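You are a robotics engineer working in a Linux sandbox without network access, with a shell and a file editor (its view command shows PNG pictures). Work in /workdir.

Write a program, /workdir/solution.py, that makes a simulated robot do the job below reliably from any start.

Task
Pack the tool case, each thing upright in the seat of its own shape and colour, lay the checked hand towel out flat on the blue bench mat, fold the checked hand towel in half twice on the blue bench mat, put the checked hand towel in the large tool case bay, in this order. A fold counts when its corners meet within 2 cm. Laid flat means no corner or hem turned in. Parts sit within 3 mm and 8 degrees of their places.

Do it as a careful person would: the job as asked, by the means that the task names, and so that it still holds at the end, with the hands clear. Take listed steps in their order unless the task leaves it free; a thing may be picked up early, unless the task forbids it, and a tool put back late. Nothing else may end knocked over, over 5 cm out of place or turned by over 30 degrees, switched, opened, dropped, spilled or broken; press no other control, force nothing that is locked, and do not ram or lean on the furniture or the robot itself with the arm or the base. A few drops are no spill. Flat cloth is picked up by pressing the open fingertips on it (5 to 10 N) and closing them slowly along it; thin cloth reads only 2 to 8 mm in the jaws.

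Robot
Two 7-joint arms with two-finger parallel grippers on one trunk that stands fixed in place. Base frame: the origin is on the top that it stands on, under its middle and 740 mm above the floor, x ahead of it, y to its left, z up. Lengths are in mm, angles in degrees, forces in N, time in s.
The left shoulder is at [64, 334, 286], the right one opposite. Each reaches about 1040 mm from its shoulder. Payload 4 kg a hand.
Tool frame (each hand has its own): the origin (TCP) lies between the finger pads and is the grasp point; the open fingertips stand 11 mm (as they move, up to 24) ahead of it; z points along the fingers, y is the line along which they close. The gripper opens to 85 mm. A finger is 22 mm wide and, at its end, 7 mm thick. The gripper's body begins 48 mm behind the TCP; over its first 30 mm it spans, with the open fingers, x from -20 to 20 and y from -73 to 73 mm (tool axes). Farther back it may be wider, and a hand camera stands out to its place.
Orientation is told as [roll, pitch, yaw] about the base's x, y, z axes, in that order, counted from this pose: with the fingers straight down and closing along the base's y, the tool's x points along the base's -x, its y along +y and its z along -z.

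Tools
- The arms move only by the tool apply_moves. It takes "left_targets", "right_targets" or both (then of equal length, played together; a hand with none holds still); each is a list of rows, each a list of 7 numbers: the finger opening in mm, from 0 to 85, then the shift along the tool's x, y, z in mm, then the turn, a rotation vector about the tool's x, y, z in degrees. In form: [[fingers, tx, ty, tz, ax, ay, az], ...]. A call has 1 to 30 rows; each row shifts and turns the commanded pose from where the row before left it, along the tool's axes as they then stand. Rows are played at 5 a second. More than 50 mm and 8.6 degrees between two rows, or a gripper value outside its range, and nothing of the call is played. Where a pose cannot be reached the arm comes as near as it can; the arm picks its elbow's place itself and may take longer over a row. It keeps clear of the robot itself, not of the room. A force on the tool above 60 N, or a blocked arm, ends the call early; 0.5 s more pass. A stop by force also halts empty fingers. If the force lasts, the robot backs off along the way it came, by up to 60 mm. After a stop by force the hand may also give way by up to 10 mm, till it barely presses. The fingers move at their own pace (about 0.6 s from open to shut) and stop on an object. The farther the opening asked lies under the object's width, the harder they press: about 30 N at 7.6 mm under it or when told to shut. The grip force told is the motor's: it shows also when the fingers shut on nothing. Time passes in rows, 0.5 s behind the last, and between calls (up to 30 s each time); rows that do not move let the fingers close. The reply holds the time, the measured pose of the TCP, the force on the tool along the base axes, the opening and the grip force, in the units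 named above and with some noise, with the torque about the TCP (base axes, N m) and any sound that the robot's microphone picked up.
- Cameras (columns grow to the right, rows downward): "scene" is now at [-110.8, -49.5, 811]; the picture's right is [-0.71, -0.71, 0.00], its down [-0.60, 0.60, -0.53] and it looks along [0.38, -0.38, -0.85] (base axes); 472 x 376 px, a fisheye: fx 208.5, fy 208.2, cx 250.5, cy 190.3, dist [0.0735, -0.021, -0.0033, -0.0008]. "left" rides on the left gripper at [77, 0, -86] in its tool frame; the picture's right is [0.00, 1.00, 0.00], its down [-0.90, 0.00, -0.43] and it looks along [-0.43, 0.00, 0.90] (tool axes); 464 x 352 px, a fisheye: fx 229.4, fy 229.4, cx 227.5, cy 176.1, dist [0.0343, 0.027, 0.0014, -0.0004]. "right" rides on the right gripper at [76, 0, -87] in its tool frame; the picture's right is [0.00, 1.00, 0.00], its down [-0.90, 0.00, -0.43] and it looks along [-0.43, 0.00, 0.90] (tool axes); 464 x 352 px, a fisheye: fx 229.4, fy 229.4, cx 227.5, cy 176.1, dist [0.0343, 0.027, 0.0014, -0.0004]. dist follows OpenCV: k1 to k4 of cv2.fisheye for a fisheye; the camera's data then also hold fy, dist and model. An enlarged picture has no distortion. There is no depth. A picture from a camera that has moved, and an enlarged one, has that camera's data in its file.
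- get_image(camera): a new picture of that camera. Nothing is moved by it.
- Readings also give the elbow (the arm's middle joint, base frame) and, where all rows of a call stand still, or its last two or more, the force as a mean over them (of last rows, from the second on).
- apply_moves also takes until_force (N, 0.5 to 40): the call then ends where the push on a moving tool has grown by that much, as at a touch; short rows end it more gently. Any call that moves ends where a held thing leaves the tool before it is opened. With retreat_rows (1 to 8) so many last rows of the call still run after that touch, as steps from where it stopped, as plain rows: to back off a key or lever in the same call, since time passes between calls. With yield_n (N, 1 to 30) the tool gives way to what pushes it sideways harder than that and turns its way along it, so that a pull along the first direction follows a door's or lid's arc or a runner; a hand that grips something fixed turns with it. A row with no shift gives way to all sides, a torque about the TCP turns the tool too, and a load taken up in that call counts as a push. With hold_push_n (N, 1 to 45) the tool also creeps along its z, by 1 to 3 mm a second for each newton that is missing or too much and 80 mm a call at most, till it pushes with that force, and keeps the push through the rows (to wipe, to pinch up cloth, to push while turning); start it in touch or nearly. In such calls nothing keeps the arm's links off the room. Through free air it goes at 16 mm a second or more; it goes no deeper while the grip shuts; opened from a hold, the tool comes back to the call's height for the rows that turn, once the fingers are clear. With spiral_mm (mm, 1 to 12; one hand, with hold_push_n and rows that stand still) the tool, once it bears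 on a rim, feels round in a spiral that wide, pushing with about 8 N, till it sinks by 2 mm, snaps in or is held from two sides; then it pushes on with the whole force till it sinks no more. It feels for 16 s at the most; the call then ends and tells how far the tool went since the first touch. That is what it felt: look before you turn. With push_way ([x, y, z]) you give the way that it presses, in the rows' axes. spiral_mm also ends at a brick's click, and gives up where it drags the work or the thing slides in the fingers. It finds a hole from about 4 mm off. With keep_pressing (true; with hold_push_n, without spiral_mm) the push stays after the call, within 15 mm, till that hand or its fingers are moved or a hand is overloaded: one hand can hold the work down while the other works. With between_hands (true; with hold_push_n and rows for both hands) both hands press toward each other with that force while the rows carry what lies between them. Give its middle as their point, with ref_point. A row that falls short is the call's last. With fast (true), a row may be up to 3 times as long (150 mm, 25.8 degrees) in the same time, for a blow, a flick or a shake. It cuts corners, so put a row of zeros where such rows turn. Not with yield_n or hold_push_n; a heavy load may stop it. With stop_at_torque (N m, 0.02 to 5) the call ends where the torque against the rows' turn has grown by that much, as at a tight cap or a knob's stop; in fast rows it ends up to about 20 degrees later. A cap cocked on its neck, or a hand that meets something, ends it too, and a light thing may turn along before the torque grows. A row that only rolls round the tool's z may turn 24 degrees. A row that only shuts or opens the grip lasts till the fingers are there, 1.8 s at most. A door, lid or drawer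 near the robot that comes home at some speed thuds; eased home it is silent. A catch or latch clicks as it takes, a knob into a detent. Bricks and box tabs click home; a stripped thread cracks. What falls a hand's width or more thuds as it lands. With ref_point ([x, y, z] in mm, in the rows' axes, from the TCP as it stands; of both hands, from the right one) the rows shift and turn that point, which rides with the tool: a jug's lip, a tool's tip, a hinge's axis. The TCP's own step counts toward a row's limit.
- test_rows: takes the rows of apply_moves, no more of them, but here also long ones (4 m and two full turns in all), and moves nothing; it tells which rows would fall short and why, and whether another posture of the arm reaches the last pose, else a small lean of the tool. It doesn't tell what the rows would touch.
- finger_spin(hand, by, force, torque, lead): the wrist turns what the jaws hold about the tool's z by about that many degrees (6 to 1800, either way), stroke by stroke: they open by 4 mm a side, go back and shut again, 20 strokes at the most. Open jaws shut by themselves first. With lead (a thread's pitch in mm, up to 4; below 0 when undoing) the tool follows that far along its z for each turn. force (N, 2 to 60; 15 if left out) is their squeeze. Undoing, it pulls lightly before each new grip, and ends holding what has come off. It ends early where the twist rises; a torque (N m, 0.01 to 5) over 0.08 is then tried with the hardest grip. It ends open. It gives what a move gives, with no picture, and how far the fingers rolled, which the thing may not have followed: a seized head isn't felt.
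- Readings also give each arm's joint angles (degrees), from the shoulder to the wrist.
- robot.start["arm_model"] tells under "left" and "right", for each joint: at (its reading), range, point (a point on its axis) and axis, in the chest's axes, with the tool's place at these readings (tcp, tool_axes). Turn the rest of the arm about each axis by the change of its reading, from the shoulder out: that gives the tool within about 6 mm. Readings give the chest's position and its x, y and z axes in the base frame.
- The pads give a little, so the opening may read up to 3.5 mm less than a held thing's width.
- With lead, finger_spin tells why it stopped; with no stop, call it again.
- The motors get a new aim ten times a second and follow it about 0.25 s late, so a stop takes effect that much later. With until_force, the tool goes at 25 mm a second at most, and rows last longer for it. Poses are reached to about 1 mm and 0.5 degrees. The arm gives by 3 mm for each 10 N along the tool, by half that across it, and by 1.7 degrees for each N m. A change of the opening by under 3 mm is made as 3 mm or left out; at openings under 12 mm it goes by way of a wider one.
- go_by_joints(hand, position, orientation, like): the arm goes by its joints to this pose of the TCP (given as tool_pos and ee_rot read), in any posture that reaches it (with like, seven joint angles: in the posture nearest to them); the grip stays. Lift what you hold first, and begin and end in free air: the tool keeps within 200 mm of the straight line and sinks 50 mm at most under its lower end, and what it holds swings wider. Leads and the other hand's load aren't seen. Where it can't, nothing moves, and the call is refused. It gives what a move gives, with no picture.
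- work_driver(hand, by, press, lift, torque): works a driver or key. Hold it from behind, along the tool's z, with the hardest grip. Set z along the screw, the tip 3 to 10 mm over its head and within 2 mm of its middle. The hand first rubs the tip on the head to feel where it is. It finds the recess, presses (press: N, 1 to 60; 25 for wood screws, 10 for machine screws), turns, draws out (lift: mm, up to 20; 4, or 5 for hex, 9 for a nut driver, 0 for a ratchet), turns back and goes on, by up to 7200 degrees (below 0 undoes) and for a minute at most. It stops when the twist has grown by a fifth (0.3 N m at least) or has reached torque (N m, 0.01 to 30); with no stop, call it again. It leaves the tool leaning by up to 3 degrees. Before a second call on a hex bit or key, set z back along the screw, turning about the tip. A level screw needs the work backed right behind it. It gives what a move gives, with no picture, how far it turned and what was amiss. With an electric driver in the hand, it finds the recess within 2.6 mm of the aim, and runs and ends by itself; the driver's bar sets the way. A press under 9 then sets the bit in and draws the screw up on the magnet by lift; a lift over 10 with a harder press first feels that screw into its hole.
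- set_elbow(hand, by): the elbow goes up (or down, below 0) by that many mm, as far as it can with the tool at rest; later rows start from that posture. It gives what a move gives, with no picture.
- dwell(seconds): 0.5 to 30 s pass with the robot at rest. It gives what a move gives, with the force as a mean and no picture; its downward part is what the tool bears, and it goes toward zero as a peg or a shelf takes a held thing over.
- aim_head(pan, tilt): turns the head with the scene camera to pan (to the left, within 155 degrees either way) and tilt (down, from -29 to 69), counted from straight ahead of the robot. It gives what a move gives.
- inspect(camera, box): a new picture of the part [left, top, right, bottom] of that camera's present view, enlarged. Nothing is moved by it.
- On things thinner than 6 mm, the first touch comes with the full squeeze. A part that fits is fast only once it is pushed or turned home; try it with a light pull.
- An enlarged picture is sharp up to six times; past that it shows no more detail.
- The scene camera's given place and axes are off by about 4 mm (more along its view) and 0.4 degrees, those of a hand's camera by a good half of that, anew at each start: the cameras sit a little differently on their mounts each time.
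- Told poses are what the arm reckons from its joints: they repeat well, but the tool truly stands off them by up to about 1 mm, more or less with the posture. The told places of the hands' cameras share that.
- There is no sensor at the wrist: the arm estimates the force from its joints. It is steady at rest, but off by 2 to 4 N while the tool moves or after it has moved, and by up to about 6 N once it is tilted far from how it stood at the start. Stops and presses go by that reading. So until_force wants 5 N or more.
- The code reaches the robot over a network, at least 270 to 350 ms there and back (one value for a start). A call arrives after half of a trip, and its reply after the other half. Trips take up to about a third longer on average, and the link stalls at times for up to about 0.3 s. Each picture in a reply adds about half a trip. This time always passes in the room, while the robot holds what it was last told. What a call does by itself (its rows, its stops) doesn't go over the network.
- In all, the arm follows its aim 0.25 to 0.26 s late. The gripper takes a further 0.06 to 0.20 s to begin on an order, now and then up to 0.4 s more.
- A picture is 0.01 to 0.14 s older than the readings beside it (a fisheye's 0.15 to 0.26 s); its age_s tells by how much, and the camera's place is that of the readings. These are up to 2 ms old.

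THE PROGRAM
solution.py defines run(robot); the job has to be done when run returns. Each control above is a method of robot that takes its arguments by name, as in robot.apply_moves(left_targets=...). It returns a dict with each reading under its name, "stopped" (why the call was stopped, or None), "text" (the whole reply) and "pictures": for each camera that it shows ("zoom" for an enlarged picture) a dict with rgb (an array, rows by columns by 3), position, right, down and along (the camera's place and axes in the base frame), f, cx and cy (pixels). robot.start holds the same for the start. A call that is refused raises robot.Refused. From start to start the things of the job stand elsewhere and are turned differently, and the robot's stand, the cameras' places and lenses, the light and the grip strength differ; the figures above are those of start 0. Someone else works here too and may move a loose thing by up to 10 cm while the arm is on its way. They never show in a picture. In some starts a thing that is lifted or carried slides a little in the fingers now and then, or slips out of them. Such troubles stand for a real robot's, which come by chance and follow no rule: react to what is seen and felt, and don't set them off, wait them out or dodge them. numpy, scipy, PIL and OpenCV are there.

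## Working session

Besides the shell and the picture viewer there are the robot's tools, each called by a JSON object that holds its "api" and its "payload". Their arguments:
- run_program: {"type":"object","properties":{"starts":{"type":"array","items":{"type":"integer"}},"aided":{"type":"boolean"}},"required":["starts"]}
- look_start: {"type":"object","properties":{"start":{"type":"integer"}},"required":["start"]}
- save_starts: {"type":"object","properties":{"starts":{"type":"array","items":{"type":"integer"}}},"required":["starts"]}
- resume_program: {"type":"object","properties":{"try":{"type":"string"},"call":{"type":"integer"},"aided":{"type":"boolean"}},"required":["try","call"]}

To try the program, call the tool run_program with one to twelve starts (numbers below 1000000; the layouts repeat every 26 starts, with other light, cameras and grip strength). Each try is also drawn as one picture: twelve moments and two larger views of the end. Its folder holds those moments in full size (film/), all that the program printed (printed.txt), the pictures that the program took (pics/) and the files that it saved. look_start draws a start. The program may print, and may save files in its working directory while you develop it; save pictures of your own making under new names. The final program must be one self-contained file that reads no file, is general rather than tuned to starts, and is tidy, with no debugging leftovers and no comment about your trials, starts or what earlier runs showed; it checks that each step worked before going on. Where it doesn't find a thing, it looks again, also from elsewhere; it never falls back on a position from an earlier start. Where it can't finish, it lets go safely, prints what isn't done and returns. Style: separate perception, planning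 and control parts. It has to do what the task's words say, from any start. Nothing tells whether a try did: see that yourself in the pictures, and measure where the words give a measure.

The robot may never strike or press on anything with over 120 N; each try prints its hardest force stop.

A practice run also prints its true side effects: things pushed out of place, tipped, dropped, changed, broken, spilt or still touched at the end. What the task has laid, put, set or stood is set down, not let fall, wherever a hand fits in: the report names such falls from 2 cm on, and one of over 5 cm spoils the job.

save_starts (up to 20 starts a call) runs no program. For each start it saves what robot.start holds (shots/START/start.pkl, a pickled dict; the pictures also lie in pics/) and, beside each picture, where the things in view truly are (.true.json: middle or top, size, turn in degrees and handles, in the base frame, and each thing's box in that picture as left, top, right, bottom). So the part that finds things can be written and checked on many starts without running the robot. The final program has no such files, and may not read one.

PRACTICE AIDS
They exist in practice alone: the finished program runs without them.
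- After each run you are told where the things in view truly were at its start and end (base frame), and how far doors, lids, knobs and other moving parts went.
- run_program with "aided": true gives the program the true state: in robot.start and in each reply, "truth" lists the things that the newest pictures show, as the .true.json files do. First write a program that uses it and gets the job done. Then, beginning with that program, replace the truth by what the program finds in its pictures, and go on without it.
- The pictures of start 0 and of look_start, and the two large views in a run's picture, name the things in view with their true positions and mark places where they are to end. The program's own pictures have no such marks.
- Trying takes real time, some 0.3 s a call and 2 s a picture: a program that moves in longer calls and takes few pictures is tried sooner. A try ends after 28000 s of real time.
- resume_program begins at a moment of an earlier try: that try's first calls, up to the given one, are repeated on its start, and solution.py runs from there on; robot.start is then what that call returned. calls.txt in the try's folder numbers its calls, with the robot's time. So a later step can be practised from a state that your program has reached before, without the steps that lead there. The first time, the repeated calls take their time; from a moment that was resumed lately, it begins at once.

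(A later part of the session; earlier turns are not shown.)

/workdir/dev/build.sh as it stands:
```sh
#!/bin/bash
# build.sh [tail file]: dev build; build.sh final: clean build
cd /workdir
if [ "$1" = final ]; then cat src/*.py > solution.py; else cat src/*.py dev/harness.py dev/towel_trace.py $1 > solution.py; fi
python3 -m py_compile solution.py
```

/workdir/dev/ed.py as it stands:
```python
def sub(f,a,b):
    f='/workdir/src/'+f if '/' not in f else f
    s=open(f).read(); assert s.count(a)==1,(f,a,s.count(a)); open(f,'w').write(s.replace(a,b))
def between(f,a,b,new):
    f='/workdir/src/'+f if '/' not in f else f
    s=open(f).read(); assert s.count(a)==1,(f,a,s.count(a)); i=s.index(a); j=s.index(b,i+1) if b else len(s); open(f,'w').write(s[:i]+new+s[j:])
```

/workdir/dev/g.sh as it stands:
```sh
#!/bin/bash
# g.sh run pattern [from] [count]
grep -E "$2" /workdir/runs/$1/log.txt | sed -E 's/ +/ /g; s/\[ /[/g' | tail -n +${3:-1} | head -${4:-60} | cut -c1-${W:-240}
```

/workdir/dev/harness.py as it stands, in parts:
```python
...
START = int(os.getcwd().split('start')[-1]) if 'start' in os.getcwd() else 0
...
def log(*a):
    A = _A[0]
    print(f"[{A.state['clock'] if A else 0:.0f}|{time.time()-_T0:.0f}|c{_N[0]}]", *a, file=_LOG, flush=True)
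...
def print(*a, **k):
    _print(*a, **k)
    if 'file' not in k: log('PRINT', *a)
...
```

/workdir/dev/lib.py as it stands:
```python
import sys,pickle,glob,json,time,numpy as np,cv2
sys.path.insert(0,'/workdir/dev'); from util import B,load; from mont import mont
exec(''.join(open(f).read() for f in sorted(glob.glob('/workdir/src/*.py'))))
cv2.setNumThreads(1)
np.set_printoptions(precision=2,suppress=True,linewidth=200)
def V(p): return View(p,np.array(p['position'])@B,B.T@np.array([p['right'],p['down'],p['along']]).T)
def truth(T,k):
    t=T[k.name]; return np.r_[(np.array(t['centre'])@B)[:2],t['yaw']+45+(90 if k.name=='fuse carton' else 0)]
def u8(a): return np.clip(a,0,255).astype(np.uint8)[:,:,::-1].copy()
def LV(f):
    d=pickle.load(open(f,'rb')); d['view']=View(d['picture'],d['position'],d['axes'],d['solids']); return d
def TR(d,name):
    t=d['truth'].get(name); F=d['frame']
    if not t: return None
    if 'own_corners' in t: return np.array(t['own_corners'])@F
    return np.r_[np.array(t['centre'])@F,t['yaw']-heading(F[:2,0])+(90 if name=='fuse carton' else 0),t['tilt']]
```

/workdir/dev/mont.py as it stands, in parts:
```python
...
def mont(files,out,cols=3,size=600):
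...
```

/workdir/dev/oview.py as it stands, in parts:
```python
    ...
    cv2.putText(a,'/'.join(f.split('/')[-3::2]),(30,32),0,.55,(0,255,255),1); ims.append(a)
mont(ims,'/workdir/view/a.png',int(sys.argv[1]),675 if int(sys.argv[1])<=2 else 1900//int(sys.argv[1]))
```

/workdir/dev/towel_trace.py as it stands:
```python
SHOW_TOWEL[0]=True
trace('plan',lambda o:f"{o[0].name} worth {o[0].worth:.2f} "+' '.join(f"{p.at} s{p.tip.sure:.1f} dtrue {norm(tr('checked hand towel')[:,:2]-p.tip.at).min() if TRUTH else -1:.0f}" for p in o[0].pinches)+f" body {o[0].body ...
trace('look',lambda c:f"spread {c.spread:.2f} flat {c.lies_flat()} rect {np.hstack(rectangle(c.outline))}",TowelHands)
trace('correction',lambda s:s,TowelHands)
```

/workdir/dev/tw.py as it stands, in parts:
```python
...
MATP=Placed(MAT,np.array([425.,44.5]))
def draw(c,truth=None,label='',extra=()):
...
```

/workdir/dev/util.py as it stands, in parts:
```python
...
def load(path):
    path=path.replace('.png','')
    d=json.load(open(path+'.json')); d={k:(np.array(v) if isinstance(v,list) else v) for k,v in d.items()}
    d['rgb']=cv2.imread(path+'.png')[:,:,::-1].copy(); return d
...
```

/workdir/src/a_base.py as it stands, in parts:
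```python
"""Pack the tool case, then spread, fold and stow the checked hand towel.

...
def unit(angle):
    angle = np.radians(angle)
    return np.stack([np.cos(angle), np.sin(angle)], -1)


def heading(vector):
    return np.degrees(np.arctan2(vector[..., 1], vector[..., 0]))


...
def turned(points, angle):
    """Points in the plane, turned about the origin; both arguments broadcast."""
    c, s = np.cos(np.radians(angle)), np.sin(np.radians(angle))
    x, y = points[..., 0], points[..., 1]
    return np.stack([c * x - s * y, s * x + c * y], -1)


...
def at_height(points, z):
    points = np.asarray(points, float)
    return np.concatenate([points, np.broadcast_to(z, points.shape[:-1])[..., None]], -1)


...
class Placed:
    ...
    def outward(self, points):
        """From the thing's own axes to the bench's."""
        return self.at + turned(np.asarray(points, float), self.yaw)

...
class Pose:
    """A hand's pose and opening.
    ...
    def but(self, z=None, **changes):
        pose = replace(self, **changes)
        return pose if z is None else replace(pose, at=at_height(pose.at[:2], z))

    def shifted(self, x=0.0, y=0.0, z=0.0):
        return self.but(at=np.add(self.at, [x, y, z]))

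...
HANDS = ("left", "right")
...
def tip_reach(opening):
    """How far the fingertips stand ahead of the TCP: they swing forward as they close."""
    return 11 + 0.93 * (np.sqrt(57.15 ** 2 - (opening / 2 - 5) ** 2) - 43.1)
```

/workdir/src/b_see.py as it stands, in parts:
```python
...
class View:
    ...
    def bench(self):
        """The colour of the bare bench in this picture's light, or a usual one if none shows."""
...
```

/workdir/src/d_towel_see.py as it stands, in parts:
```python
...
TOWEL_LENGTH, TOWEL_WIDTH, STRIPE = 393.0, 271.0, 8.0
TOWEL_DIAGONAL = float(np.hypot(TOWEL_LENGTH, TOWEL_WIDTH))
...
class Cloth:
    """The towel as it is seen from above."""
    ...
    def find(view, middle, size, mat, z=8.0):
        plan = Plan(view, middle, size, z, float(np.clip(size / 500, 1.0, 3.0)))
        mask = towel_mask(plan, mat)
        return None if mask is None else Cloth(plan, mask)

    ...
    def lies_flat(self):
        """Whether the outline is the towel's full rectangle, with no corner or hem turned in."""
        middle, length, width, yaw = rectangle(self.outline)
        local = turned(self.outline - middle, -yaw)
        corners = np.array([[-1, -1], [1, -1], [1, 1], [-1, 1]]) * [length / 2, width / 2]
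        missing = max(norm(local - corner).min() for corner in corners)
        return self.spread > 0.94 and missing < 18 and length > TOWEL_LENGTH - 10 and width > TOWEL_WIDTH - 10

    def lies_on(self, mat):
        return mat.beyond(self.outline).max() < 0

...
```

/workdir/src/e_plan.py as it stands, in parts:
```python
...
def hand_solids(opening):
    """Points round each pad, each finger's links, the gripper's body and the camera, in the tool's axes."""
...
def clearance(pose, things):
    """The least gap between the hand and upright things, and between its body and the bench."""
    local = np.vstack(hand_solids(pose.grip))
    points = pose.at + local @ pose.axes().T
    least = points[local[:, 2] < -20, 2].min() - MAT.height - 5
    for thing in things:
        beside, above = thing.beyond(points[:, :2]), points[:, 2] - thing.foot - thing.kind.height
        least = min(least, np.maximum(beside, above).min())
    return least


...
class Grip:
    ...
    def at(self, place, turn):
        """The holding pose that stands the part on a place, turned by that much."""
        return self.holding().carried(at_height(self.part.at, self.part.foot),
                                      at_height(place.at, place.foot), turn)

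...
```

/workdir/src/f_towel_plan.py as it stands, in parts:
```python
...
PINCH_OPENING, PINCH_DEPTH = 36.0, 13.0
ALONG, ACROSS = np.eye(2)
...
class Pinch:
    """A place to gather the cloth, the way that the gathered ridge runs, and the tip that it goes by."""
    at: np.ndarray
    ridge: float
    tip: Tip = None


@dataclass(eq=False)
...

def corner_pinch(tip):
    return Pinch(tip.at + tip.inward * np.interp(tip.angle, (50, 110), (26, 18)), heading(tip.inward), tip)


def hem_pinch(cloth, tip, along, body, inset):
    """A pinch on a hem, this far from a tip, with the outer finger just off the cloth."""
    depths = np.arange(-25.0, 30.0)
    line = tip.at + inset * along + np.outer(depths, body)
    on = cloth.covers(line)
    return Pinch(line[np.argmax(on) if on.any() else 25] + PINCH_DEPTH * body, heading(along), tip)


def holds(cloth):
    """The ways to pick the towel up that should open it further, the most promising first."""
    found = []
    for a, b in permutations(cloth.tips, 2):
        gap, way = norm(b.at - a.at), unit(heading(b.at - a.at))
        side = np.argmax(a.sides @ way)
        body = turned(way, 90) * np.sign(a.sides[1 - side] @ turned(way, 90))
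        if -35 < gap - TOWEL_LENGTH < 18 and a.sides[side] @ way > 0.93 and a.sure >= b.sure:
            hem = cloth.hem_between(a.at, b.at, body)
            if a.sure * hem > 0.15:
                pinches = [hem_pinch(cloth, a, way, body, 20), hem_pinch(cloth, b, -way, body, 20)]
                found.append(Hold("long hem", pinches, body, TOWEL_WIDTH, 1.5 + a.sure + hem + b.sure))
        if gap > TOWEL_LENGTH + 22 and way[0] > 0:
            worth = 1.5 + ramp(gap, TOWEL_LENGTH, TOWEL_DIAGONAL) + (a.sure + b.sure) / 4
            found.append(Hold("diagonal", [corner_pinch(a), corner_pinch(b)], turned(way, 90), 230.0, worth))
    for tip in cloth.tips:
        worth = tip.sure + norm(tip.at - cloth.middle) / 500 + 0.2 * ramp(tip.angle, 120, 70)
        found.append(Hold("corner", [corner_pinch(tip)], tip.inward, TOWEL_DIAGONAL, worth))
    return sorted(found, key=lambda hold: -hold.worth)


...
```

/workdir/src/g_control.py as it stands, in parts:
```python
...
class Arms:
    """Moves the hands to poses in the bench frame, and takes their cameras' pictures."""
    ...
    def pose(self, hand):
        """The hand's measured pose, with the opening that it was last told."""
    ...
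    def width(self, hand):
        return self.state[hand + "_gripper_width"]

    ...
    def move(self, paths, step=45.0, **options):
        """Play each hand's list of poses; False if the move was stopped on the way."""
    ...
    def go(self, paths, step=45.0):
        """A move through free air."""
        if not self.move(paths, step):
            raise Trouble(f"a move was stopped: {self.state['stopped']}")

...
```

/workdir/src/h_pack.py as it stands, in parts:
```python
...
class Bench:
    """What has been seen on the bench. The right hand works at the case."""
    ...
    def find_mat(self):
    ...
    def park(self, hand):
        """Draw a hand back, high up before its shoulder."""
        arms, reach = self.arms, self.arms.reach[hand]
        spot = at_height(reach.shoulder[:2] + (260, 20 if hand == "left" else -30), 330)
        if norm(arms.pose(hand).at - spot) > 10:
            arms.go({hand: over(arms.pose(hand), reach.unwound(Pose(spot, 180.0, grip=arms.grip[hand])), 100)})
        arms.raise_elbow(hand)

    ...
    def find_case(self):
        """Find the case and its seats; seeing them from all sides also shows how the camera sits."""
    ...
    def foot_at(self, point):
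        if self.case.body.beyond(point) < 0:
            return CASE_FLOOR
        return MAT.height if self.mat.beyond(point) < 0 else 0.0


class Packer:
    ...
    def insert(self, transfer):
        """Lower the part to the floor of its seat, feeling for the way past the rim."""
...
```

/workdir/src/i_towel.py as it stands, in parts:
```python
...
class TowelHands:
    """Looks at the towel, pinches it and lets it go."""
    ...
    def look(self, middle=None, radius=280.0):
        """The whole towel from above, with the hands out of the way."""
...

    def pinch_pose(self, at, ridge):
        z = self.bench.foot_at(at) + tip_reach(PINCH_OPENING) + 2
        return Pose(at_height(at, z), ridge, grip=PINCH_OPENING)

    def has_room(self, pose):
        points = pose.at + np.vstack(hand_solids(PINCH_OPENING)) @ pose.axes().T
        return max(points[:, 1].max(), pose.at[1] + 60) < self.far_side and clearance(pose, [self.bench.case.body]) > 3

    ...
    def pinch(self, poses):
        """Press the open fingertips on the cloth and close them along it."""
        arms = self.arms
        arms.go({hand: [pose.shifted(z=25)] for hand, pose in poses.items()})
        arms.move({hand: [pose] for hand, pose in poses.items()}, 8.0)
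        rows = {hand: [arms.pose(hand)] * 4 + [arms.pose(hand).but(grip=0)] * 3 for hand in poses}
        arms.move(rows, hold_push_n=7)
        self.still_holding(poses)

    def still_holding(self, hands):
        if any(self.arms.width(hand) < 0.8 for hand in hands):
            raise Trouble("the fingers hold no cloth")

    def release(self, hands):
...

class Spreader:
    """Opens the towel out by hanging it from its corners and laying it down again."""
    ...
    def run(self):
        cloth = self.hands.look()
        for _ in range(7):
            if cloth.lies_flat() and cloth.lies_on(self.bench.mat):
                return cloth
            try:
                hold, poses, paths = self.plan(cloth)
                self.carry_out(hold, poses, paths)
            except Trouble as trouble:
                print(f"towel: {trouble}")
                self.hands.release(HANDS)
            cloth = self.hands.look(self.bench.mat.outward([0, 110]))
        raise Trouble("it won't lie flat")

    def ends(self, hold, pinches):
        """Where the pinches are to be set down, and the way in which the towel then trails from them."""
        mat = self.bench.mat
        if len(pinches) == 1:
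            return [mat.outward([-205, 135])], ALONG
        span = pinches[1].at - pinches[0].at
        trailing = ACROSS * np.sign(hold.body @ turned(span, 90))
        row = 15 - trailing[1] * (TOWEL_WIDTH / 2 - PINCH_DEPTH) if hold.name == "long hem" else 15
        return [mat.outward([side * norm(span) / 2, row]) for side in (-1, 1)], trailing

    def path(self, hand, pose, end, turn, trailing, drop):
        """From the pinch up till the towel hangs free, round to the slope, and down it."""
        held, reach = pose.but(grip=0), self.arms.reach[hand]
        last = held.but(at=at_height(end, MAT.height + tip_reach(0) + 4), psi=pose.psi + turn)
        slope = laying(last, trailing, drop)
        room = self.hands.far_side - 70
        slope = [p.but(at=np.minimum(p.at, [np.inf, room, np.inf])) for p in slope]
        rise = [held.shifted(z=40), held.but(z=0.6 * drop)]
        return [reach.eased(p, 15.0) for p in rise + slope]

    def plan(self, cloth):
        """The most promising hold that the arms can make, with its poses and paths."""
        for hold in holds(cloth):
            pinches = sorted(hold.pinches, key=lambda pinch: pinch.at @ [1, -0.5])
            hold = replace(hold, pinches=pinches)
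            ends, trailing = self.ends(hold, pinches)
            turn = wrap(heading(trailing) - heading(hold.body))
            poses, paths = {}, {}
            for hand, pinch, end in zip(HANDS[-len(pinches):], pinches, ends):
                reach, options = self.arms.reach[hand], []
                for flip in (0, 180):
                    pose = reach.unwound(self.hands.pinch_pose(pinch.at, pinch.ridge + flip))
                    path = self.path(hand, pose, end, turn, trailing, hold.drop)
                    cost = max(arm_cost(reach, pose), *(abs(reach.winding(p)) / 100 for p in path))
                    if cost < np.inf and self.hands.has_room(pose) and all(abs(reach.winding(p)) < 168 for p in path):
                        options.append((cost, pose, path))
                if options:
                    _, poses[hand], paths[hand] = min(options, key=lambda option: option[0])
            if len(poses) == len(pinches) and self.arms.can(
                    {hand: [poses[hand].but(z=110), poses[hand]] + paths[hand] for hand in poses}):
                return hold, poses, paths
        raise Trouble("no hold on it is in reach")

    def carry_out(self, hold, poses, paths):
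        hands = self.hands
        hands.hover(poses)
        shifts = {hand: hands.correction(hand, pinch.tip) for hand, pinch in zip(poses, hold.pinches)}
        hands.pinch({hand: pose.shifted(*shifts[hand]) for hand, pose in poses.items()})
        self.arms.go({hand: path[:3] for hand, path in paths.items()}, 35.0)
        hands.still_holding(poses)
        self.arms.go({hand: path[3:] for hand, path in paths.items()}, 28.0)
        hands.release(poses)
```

```bash
cd /workdir; cat > dev/tv.py <<'E'
# tv.py cols size run_start[:first[:count]] ... : overhead looks of the towel
from tw import *
import re
ims=[]
for a in sys.argv[3:]:
    r,*k=a.split(':'); fs=[]
    for f in sorted(glob.glob(f'/workdir/runs/{r}/views/*.pkl')):
        d=LV(f)
        if d['who'].startswith('look') and not d['view'].wide: fs.append((f,d))
    k0=int(k[0]) if k else 0; fs=fs[k0:k0+int(k[1])] if len(k)>1 else fs[k0:]
    for f,d in fs:
        _,mid,rad=d['args'][:3]; c=Cloth.find(d['view'],mid,2*rad+80,MATP)
        if c is None: continue
        h=holds(c)[:1]
        ims.append(draw(c,TR(d,'checked hand towel'),r.split('start')[1]+':'+f[-7:-4]+' '+(h[0].name[:4] if h else ''),[p.at for x in h for p in x.pinches]))
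mont(ims,'/workdir/view/a.png',int(sys.argv[1]),int(sys.argv[2]))
E
python3 dev/tv.py 6 310 020_start0:0:2 020_start1:0:2 020_start5:0:2 020_start2 020_start3 020_start4; W=250 dev/g.sh 020_start0 'pinch|plan |correction' 1 8;  W=250 dev/g.sh 020_start3 'pinch|plan |carry_out|PRINT' 1 50 | grep -v view | cut -c1-230 | tail -32
```

```text
[47|56|c34] plan corner worth 0.88 [600.1 285.9] s0.5 dtrue 3 body [1. 0.2]
[52|61|c37] view correction<carry_out right [[726, 290, 1], [577, 280, 2], [586, 376, 23], [757, 432, 1]] open 0.26 top 66.0
[52|61|c37] correction [0.4 -0.1]
[54|62|c38] pinch<carry_out r [601.3 286.2 50. 193.7 0.2 -0.4 36. ] e[0.9 0.4 0.3 -0.1] w36.0 gf0.1 F[-0.1 2.1 1.7] j[11, 51, -1, 76, 1, 53, -43] el76 
[55|64|c39] pinch<carry_out r [600.3 285.3 24.8 193.6 0.1 0.1 36. ] e[-0.1 -0.6 0.1 -0.2] w36.0 gf0.6 F[-1.3 2.6 2.7] j[10, 53, -1, 77, 1, 50, -42] el82 
[58|74|c40] pinch<carry_out r [601. 286.7 25.6 194. -0.1 0.5 0. ] e[0.6 1.5 0.8 0.4] w0.0 gf22.5 F[-0.5 1.3 7. ] j[10, 53, -1, 77, 1, 50, -42] el81 
[71|93|c51] plan corner worth 1.12 [597.9 291.6] s0.7 dtrue 3 body [1. 0.2]
[77|98|c54] view correction<carry_out right [[725, 290, 1], [575, 285, 2], [586, 376, 22], [757, 432, 1]] open 0.26 top 66.0
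[72|98|c52] plan corner worth 0.93 [593.1 251.9] s0.5 dtrue 3 body [0.8 0.6]
[76|100|c53] hover<carry_out r [592.5 252.3 110.9 214.5 -0.1 0.2 36. ] e[-0.6 0.4 0.9 -0.1] w36.0 gf0.0 F[-1.1 -1.8 -1. ] j[9, 42, 0, 82, 0, 56, -20] el35 
[79|103|c56] pinch<carry_out r [594.3 251.6 49.4 214.6 -0.1 -0.3 36. ] e[-0.4 0.2 -0.3 0. ] w36.0 gf0.1 F[-0.1 -0.1 0.2] j[9, 48, 0, 84, 0, 48, -20] el59 
[80|106|c57] pinch<carry_out r [595.2 251.3 24.6 214.5 -0. 0.2 36. ] e[0.5 -0.2 -0.1 -0.1] w36.0 gf0.0 F[-0.2 -0.9 1.7] j[9, 50, 0, 85, 0, 45, -19] el66 
[84|114|c58] pinch<carry_out r [596. 252.7 25.1 214.5 0.3 0.7 0. ] e[0.8 1.5 0.5 0. ] w1.3 gf13.2 F[-0.7 -0.4 6.9] j[9, 50, 0, 85, 0, 44, -19] el66 
[88|132|c59] carry_out<<module> r [719.5 181.3 503.9 179.8 12.1 9.5 0. ] e[2.2 2.9 -4.3 -0.2] w0.0 gf6.5 F[-1.2 -1.1 1.1] j[-2, 33, 9, 26, -6, 106, -38] el-41 stopped in row 17 (right hand): the held thing left the tool; the comma
[88|132|c59] PRINT towel: a move was stopped: stopped in row 17 (right hand): the held thing left the tool; the commanded pose is now the measured one
[101|149|c70] plan corner worth 0.43 [683.7 228.4] s0.2 dtrue 61 body [0.7 -0.7]
[107|153|c71] hover<carry_out r [684.2 228.5 108.8 134.1 -0.1 0.2 36. ] e[0.5 0.1 -1.2 0.2] w35.5 gf0.0 F[-1.8 -2.3 0.9] j[13, 49, 25, 72, -21, 63, -78] el75 
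[110|157|c74] pinch<carry_out r [684.1 228.9 48.9 133.6 -0. -0.1 36. ] e[-0.6 -0.4 -0.8 -0.3] w35.5 gf0.1 F[-0.6 -1.1 0.8] j[13, 53, 23, 75, -22, 56, -77] el92 
[112|160|c75] pinch<carry_out r [684.8 229.3 25.7 134.1 -0.1 -0.2 36. ] e[0.1 0. 1. 0.2] w36.0 gf0.5 F[-0.8 -1.1 2.9] j[12, 56, 23, 75, -23, 54, -76] el99 
[119|186|c76] pinch<carry_out r [685.8 229.1 26.6 133.8 -0.1 0.1 0. ] e[0.9 -0.2 0.9 -0.3] w2.9 gf6.7 F[-1.1 -2.2 7. ] j[12, 55, 23, 75, -23, 54, -76] el97 
[123|201|c77] carry_out<<module> r [716.7 180. 503.7 180.3 12.1 10.1 0. ] e[-0.5 1.5 -4.5 0.3] w2.4 gf5.4 F[-0.2 -2.1 -4.6] j[1, 31, 19, 29, -12, 105, -36] el-37 
[129|224|c78] carry_out<<module> r [221.7 179.4 31.9 179.9 0.6 0.1 0. ] e[1.8 0.9 1. -0.1] w2.4 gf5.5 F[6.3 -0.6 3.8] j[59, 36, 8, 120, -10, 25, -89] el48 
[132|233|c79] release<carry_out r [220.7 179.9 109.7 179.9 0.1 0.1 42. ] e[-0.9 0.5 -0.3 -0. ] w42.4 gf0.0 F[-1.6 -0.4 -0.5] j[61, 25, 11, 117, -7, 38, -91] el-16 
[137|241|c85] plan long hem worth 2.60 [255.1 164.2] s0.5 dtrue 82 [592.2 101.7] s0.1 dtrue 34 body [0.2 1. ]
[142|245|c86] hover<carry_out l [255.2 163.6 110.7 171.1 -0.2 0. 36. ] e[0.1 -0.6 0.7 0.4] w36.0 gf0.1 F[-1.1 0.6 -0.3] j[60, 34, 2, 100, -2, 47, -4] el219 r [593.3 102.1 110.3 170.8 -0.1 0. 36. ] e[1.1 0.4 0.3 0.1] w36.5 gf0.2 F[
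[148|254|c93] pinch<carry_out l [254.2 169. 52.4 170.7 -0.2 0. 36. ] e[0.8 -0.1 -0.3 -0. ] w36.0 gf0.1 F[-1. -0.7 -1.1] j[59, 39, 2, 103, -2, 38, -2] el214 r [574.2 99.9 61. 170.5 0.8 0.5 36. ] e[3.3 3.4 8.3 -0.2] w38.7 gf4.8 F[3.
[150|260|c94] pinch<carry_out l [253.8 169.4 37.5 170.6 0.4 0. 36. ] e[0.4 0.3 9.8 -0.1] w36.0 gf0.1 F[-1.3 -0.8 -0.9] j[59, 41, 2, 104, -2, 35, -2] el213 r [572.8 100.4 58.4 170.9 1.6 1.1 36. ] e[1.9 4. 30.7 0.2] w38.1 gf1.4 F[-2
[155|282|c95] pinch<carry_out l [255.5 169.7 30. 170.6 0.5 0. 0. ] e[1.7 0.3 -7.5 0. ] w5.1 gf22.4 F[-2. 2.3 6.3] j[59, 42, 2, 104, -2, 34, -2] el212 r [572.8 103.8 64. 171.2 1.5 1.7 0. ] e[-0.1 3.3 5.6 0.3] w6.7 gf13.3 F[-2.5 7.5
[158|297|c96] carry_out<<module> l [251.8 226.6 297.4 180.1 -0.1 -0.2 0. ] e[-1. -0.3 -4.5 0.1] w4.8 gf23.3 F[0.2 0.5 -2. ] j[54, 20, 4, 84, -2, 76, -5] el260 r [598.1 223.3 296.3 179.4 -0.2 -0.8 0. ] e[2.4 -2.7 -5.6 -0.6] w2.9 gf
[162|314|c97] carry_out<<module> l [252.3 -49.5 42.2 180. -0.3 0.2 0. ] e[-0.6 14.6 11.3 -0. ] w4.8 gf22.4 F[-1.2 0.1 -1.1] j[82, 49, 2, 83, -2, 48, -35] el88 r [598.3 -31.4 67. 180.5 -0.1 2.5 0. ] e[2.6 33.5 36.1 0.5] w2.9 gf23.1
[162|314|c97] PRINT towel: a move was stopped: stopped in row 16 (right hand): the force on the tool passed its limit at 69 N (the readings are from after the stop); the commanded pose is now the measured one
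[178|338|c110] plan diagonal worth 2.56 [220.4 75.4] s1.0 dtrue 5 [613.8 -37.7] s0.5 dtrue 47 body [0.3 0.9]
[183|342|c111] hover<carry_out l [220.2 74.5 111. 149.8 0. -0.1 36. ] e[-0.2 -0.9 1. -0. ] w36.0 gf0.1 F[-2.3 0.4 0.4] j[71, 33, 0, 101, 0, 46, 4] el180 r [615.4 -37.4 110.2 134.9 0. 0. 36. ] e[1.6 0.3 0.2 0.2] w35.5 gf0.0 F[-1.9 
[186|346|c115] PRINT towel: it is not where it was
[200|363|c128] plan diagonal worth 2.56 [219.8 74.3] s1.0 dtrue 5 [613.2 -38.7] s0.5 dtrue 47 body [0.3 0.9]
[207|366|c129] hover<carry_out l [218.5 73.4 112. 149.5 -0.2 -0.3 36. ] e[-1.3 -0.9 2. 0.1] w36.0 gf0.0 F[-1.6 -0.3 0.6] j[71, 33, 0, 101, 0, 46, 5] el181 r [612.4 -39.5 109.3 133. -0.3 0. 36. ] e[-0.8 -0.8 -0.7 -0.2] w35.5 gf0.1 
[210|371|c133] PRINT towel: it is not where it was
[225|388|c146] plan diagonal worth 2.57 [219.9 75.3] s1.0 dtrue 5 [613.6 -37.6] s0.5 dtrue 47 body [0.3 1. ]
[231|391|c147] hover<carry_out l [219.8 75.9 109.4 149.6 -0.1 -0.1 36. ] e[-0.1 0.7 -0.6 -0. ] w36.0 gf0.1 F[-1.3 -0.1 0.1] j[71, 33, 0, 101, 0, 46, 5] el180 r [613.7 -36.6 108.8 136. -0.3 -0. 36. ] e[0.1 1. -1.2 0.1] w35.5 gf0.0 
[234|395|c151] PRINT towel: it is not where it was
```

View /workdir/view/a.png

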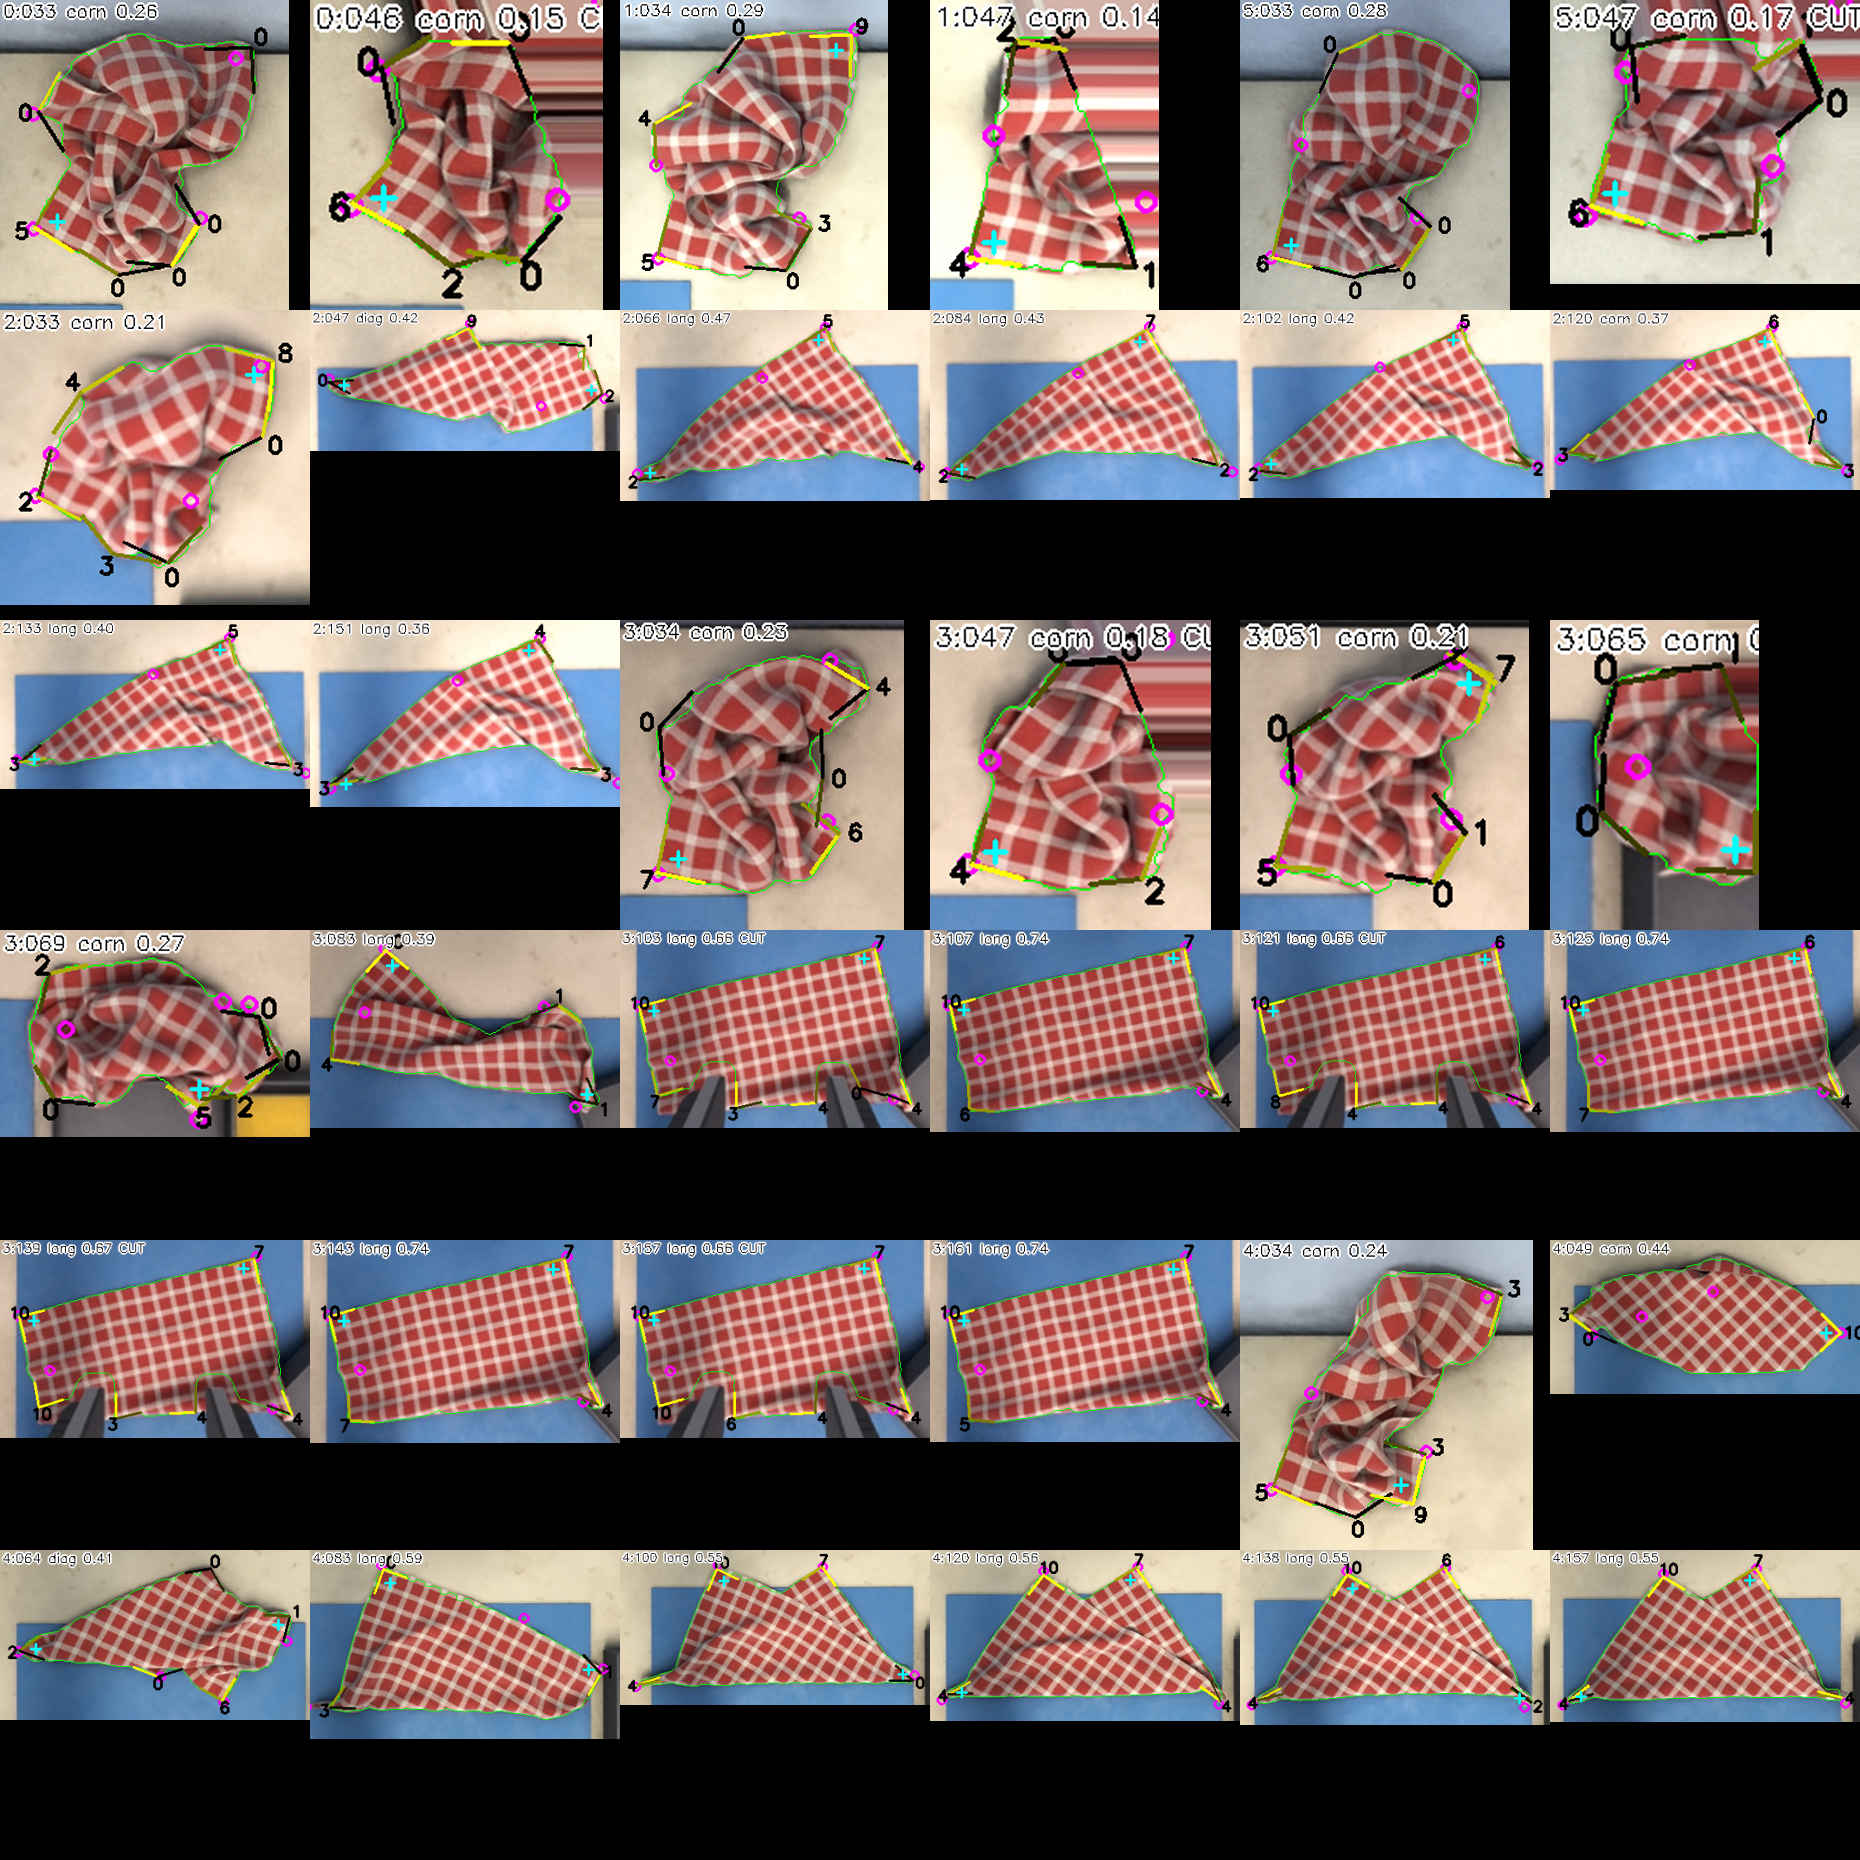

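```bash
cd /workdir && W=420 dev/g.sh 020_start4 'cannot' 1 4; W=420 dev/g.sh 020_start2 'cannot' 1 2; W=300 dev/g.sh 020_start4 'pinch<.*gf.*gf|plan ' 1 30 | grep -E 'plan| 0\. \]' | sed -E 's/j\[[^]]*\]//g; s/e\[[^]]*\]//g' | head; python3 - <<'E'
import pickle,numpy as np
np.set_printoptions(precision=0,suppress=True)
s=pickle.load(open('shots/0/start.pkl','rb')); print(s['arm_model']['left']['range']); print(s['text'][-600:] if 'text' in s else s.keys())
E
```

```text
[194|390|c101] cannot plan<<module> [[322, 227, 110, 150, 0, 0, 36], [322, 227, 25, 150, 0, 0, 36], [322, 227, 65, 150, 0, 0, 0], [633, 65, 110, 150, 0, 0, 36], [633, 65, 28, 150, 0, 0, 36], [633, 65, 68, 150, 0, 0, 0]] left hand would fall short: row 7 (row 7: the arm would meet the other arm; short by 35.0 mm and 3.0 degrees; another posture of the arm reaches the last pose)
[194|391|c102] cannot plan<<module> [[198, 46, 110, 213, 0, 0, 36], [198, 46, 28, 213, 0, 0, 36], [198, 46, 68, 213, 0, 0, 0], [482, 230, 110, 213, 0, 0, 36], [482, 230, 25, 213, 0, 0, 36], [482, 230, 65, 213, 0, 0, 0]] left hand would fall short: row 6 (row 6: the arm would meet the other arm; short by 46.0 mm and 7.0 degrees; another posture of the arm reaches the last pose) right hand would fall short: row 6 (row 
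[233|450|c121] cannot plan<<module> [[223, 55, 110, 214, 0, 0, 36], [223, 55, 28, 214, 0, 0, 36], [223, 55, 68, 214, 0, 0, 0], [500, 240, 110, 214, 0, 0, 36], [500, 240, 25, 214, 0, 0, 36], [500, 240, 65, 214, 0, 0, 0]] left hand would fall short: row 6 (row 6: the arm would meet the other arm; short by 49.0 mm and 7.0 degrees; another posture of the arm reaches the last pose) right hand would fall short: row 6 (row 
[267|494|c139] cannot plan<<module> [[358, 235, 110, 145, 0, 0, 36], [358, 235, 25, 145, 0, 0, 36], [358, 235, 65, 145, 0, 0, 0], [631, 56, 110, 145, 0, 0, 36], [631, 56, 28, 145, 0, 0, 36], [631, 56, 68, 145, 0, 0, 0]] left hand would fall short: row 7, 8 (row 7: the arm would meet the other arm; short by 36.0 mm and 3.0 degrees; another posture of the arm reaches the last pose)
[117|210|c67] cannot plan<<module> [[220, 46, 110, 219, 0, 0, 36], [220, 46, 28, 219, 0, 0, 36], [220, 46, 68, 219, 0, 0, 0], [490, 260, 110, 219, 0, 0, 36], [490, 260, 25, 219, 0, 0, 36], [490, 260, 65, 219, 0, 0, 0]] left hand would fall short: row 6 (row 6: the arm would meet the other arm; short by 45.0 mm and 8.0 degrees; another posture of the arm reaches the last pose) right hand would fall short: row 6 (row 6
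[151|292|c85] cannot plan<<module> [[221, 51, 110, 216, 0, 0, 36], [221, 51, 28, 216, 0, 0, 36], [221, 51, 68, 216, 0, 0, 0], [499, 250, 110, 216, 0, 0, 36], [499, 250, 25, 216, 0, 0, 36], [499, 250, 65, 216, 0, 0, 0]] left hand would fall short: row 6, 7 (row 6: the arm would meet the other arm; short by 54.0 mm and 10.0 degrees; another posture of the arm reaches the last pose) right hand would fall short: row 6 (r
[50|56|c35] plan corner worth 1.28 [688.6 297.1] s0.9 dtrue 51 body [-0.5 0.8]
[87|158|c50] plan corner worth 1.52 [578.5 144.3] s1.0 dtrue 4 body [-1. 0.]
[123|236|c65] plan diagonal worth 1.98 [228.7 174.7] s0.2 dtrue 4 [608.3 213.2] s0.1 dtrue 40 body [-0.1 1. ]
[142|282|c75] pinch<carry_out l [230.1 174.3 27.9 193.3 0.8 -0.2 0. ]  w2.7 gf26.8 F[-1.2 -1.8 6.8]  el191 r [609.1 216.7 29.5 216.3 0.2 0.3 0. ]  w3.7 gf10.9 F[0.4 2.3 6.9]  el77 
[159|321|c84] plan diagonal worth 2.06 [259.8 62.7] s0.3 dtrue 32 [648.7 103.8] s0.1 dtrue 7 body [-0.1 1. ]
[176|348|c92] pinch<carry_out l [260.7 62.8 28.6 206.9 0.2 -0.2 0. ]  w3.1 gf26.8 F[-3.2 -1.1 8.3]  el120 r [648.7 101. 28.7 187.5 -0.3 0.5 0. ]  w2.4 gf21.4 F[0.2 -0.4 5.7]  el26 
[194|392|c103] plan diagonal worth 2.61 [198.7 53.2] s0.4 dtrue 3 [625.5 63.4] s0.0 dtrue 13 body [-0. 1.]
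[208|402|c110] pinch<carry_out l [198.6 52.4 52.6 193. -0.1 0.1 36. ]  w36.4 gf0.0 F[-1.8 -1.4 0.6]  el128 r [621.4 75.6 52.2 159. -0.2 -0. 36. ]  w36.4 gf0.1 F[0.6 -0.1 0. ]  el-9 
[212|411|c112] pinch<carry_out l [200.6 53.5 27. 193. 0.6 -0.3 0. ]  w2.4 gf27.1 F[-0.8 -0.1 5.8]  el122 r [622.9 76.2 29.4 158.9 0.2 0. 0. ]  w2.0 gf27.0 F[0.1 -3.4 6.1]  el1 
[233|450|c122] plan diagonal worth 2.35 [226.7 58.5] s0.4 dtrue 11 [631.9 60.5] s0.5 dtrue 6 body [0. 1.]
[[-175.0, 175.0], [-126.0, 126.0], [-175.0, 175.0], [2.0, 145.0], [-175.0, 175.0], [-117.0, 117.0], [-175.0, 175.0]]

left_moment: [0.0, 0.0, 0.0]
left_gripper_width: 85.2
left_gripper_force: 0.1
left_joint angles: [41.9, 26.7, -11.6, 81.6, 5.5, 72.3, 126.0]
left_elbow: [202.9, 209.1, 662.1]
right_tool_pos: [209.3, -781.6, 304.1]
right_ee_rot: [0.0, 0.0, 0.0]
right_contact_force: [0.0, 0.0, 0.0]
right_moment: [0.0, 0.0, 0.0]
right_gripper_width: 85.2
right_gripper_force: 0.1
right_joint angles: [-49.7, 25.2, 35.1, 78.3, -14.4, 80.9, -95.4]
right_elbow: [172.9, -473.1, 664.9]
chest position: [0.0, -0.2, 285.8]
chest axes: [[1.0, 0.0002, 0.0], [-0.0002, 1.0, 0.0], [0.0, 0.0, 1.0]]
head pan, tilt: [-45.2, 57.8]
```

```bash
cd /workdir && python3 - <<'E'
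import sys; sys.path.insert(0,'/workdir/dev')
from ed import *
sub('f_towel_plan.py','''    tip: Tip = None
''','''    tip: Tip = None
    opening: float = PINCH_OPENING
''')
sub('f_towel_plan.py','def corner_pinch(tip):','def corner_pinch(cloth, tip):')
sub('f_towel_plan.py','[corner_pinch(a), corner_pinch(b)], turned(way, 90)','[corner_pinch(cloth, a), corner_pinch(cloth, b)], turned(way, -90)')
sub('f_towel_plan.py','[corner_pinch(tip)]','[corner_pinch(cloth, tip)]')
sub('f_towel_plan.py','tip.inward, TOWEL_DIAGONAL, worth','tip.inward, TOWEL_DIAGONAL - 20, worth')
between('i_towel.py','    def pinch_pose(self, at, ridge):','    def has_room','''    def pinch_pose(self, pinch, flip=0):
        z = self.bench.foot_at(pinch.at) + tip_reach(pinch.opening) + 2
        return Pose(at_height(pinch.at, z), pinch.ridge + flip, grip=pinch.opening)

''')
sub('i_towel.py','self.hands.pinch_pose(pinch.at, pinch.ridge + flip)','self.hands.pinch_pose(pinch, flip)')
sub('i_towel.py','hand_solids(PINCH_OPENING)','hand_solids(pose.grip)')
sub('i_towel.py','''            return [mat.outward([-205, 135])], ALONG
''','''            return [mat.outward([-200, 50])], unit(28.0)
''')
sub('i_towel.py','''        row = 15 - trailing[1] * (TOWEL_WIDTH / 2 - PINCH_DEPTH) if hold.name == "long hem" else 15
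''','''        row = 20 - (TOWEL_WIDTH / 2 - PINCH_DEPTH) if trailing[1] > 0 else hold.drop + 15
''')
sub('i_towel.py','''        rise = [held.shifted(z=40), held.but(z=0.6 * drop)]''','''        rise = [held.shifted(z=40), held.but(at=(held.at + slope[0].at) / 2).but(z=0.75 * drop)]''')
sub('i_towel.py','''                self.carry_out(hold, poses, paths)
            except Trouble as trouble:
                print(f"towel: {trouble}")
                self.hands.release(HANDS)
            cloth = self.hands.look(self.bench.mat.outward([0, 110]))
''','''                middle = self.carry_out(hold, poses, paths)
            except Trouble as trouble:
                print(f"towel: {trouble}")
                self.hands.release(HANDS)
                middle = cloth.middle
            cloth = self.hands.look(middle)
''')
sub('i_towel.py','''        self.arms.go({hand: path[3:] for hand, path in paths.items()}, 28.0)
        hands.release(poses)
''','''        self.arms.go({hand: path[3:] for hand, path in paths.items()}, 28.0)
        hands.release(poses)
        return np.mean([pose.at[:2] for path in paths.values() for pose in path[2:]], 0)
''')
sub('i_towel.py','''        arms.move({hand: [pose] for hand, pose in poses.items()}, 8.0)''','''        arms.move({hand: [pose] for hand, pose in poses.items()}, 5.0, until_force=10)''')
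sub('i_towel.py','''self.arms.width(hand) < 0.8''','''self.arms.width(hand) < 1.5''')
sub('i_towel.py','''            if cloth.lies_flat() and cloth.lies_on(self.bench.mat):
                return cloth''','''            if cloth.lies_flat() and cloth.lies_on(self.bench.mat):
                return cloth''')
E
cat > dev/tail_flat.py <<'E'
_cp=corner_pinch
def corner_pinch(cloth,tip):
    v=START%6
    if tip.angle<62: return _cp(cloth,tip)
    k=np.argmax(tip.hems); al=tip.sides[k]; body=turned(al,90)*np.sign(tip.sides[1-k]@turned(al,90))
    if v in (0,1,5):
        p=hem_pinch(cloth,tip,al,body,20 if v==0 else 26); p.opening=(36,46,0,0,0,44)[v]; p.at=p.at+body*(0,5,0,0,0,16)[v]; return p
    if v in (2,3): return Pinch(tip.at+tip.inward*(40,33)[v-2],heading(tip.inward),tip,(52,40)[v-2])
    return Pinch(tip.at+tip.inward*25,heading(tip.inward)+90,tip,48)
_pi=TowelHands.pinch
def _pinch(s,poses):
    try: _pi(s,poses)
    finally: log('PINCHED',[(h[0],p.grip,s.arms.width(h),s.arms.state[h+'_gripper_force']) for h,p in poses.items()])
TowelHands.pinch=_pinch
def dev(robot):
    arms=Arms(robot); bench=Bench(arms); bench.find_mat(); bench.park('left'); bench.find_case()
    hands=TowelHands(bench)
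    try: c=Spreader(hands).run(); print('flat',c.spread,TRUTH['checked hand towel']['lies_open'])
    except Trouble as t: print(t)
E
cat > dev/sum.sh <<'E'
#!/bin/bash
# sum.sh run-prefix pattern
for d in /workdir/runs/$1_*; do echo "== $(basename $d)"; grep -E "$2" $d/log.txt | sed -E 's/ +/ /g; s/\[ /[/g; s/^\[([0-9]+)\|[0-9]+\|c([0-9]+)\]/\1|c\2/' | cut -c1-${W:-150}; done
E
chmod +x dev/sum.sh; sed -i 's/for _ in range(7):/for _ in range(6):/' src/i_towel.py; dev/build.sh dev/tail_flat.py
```

```text
(no output)
```

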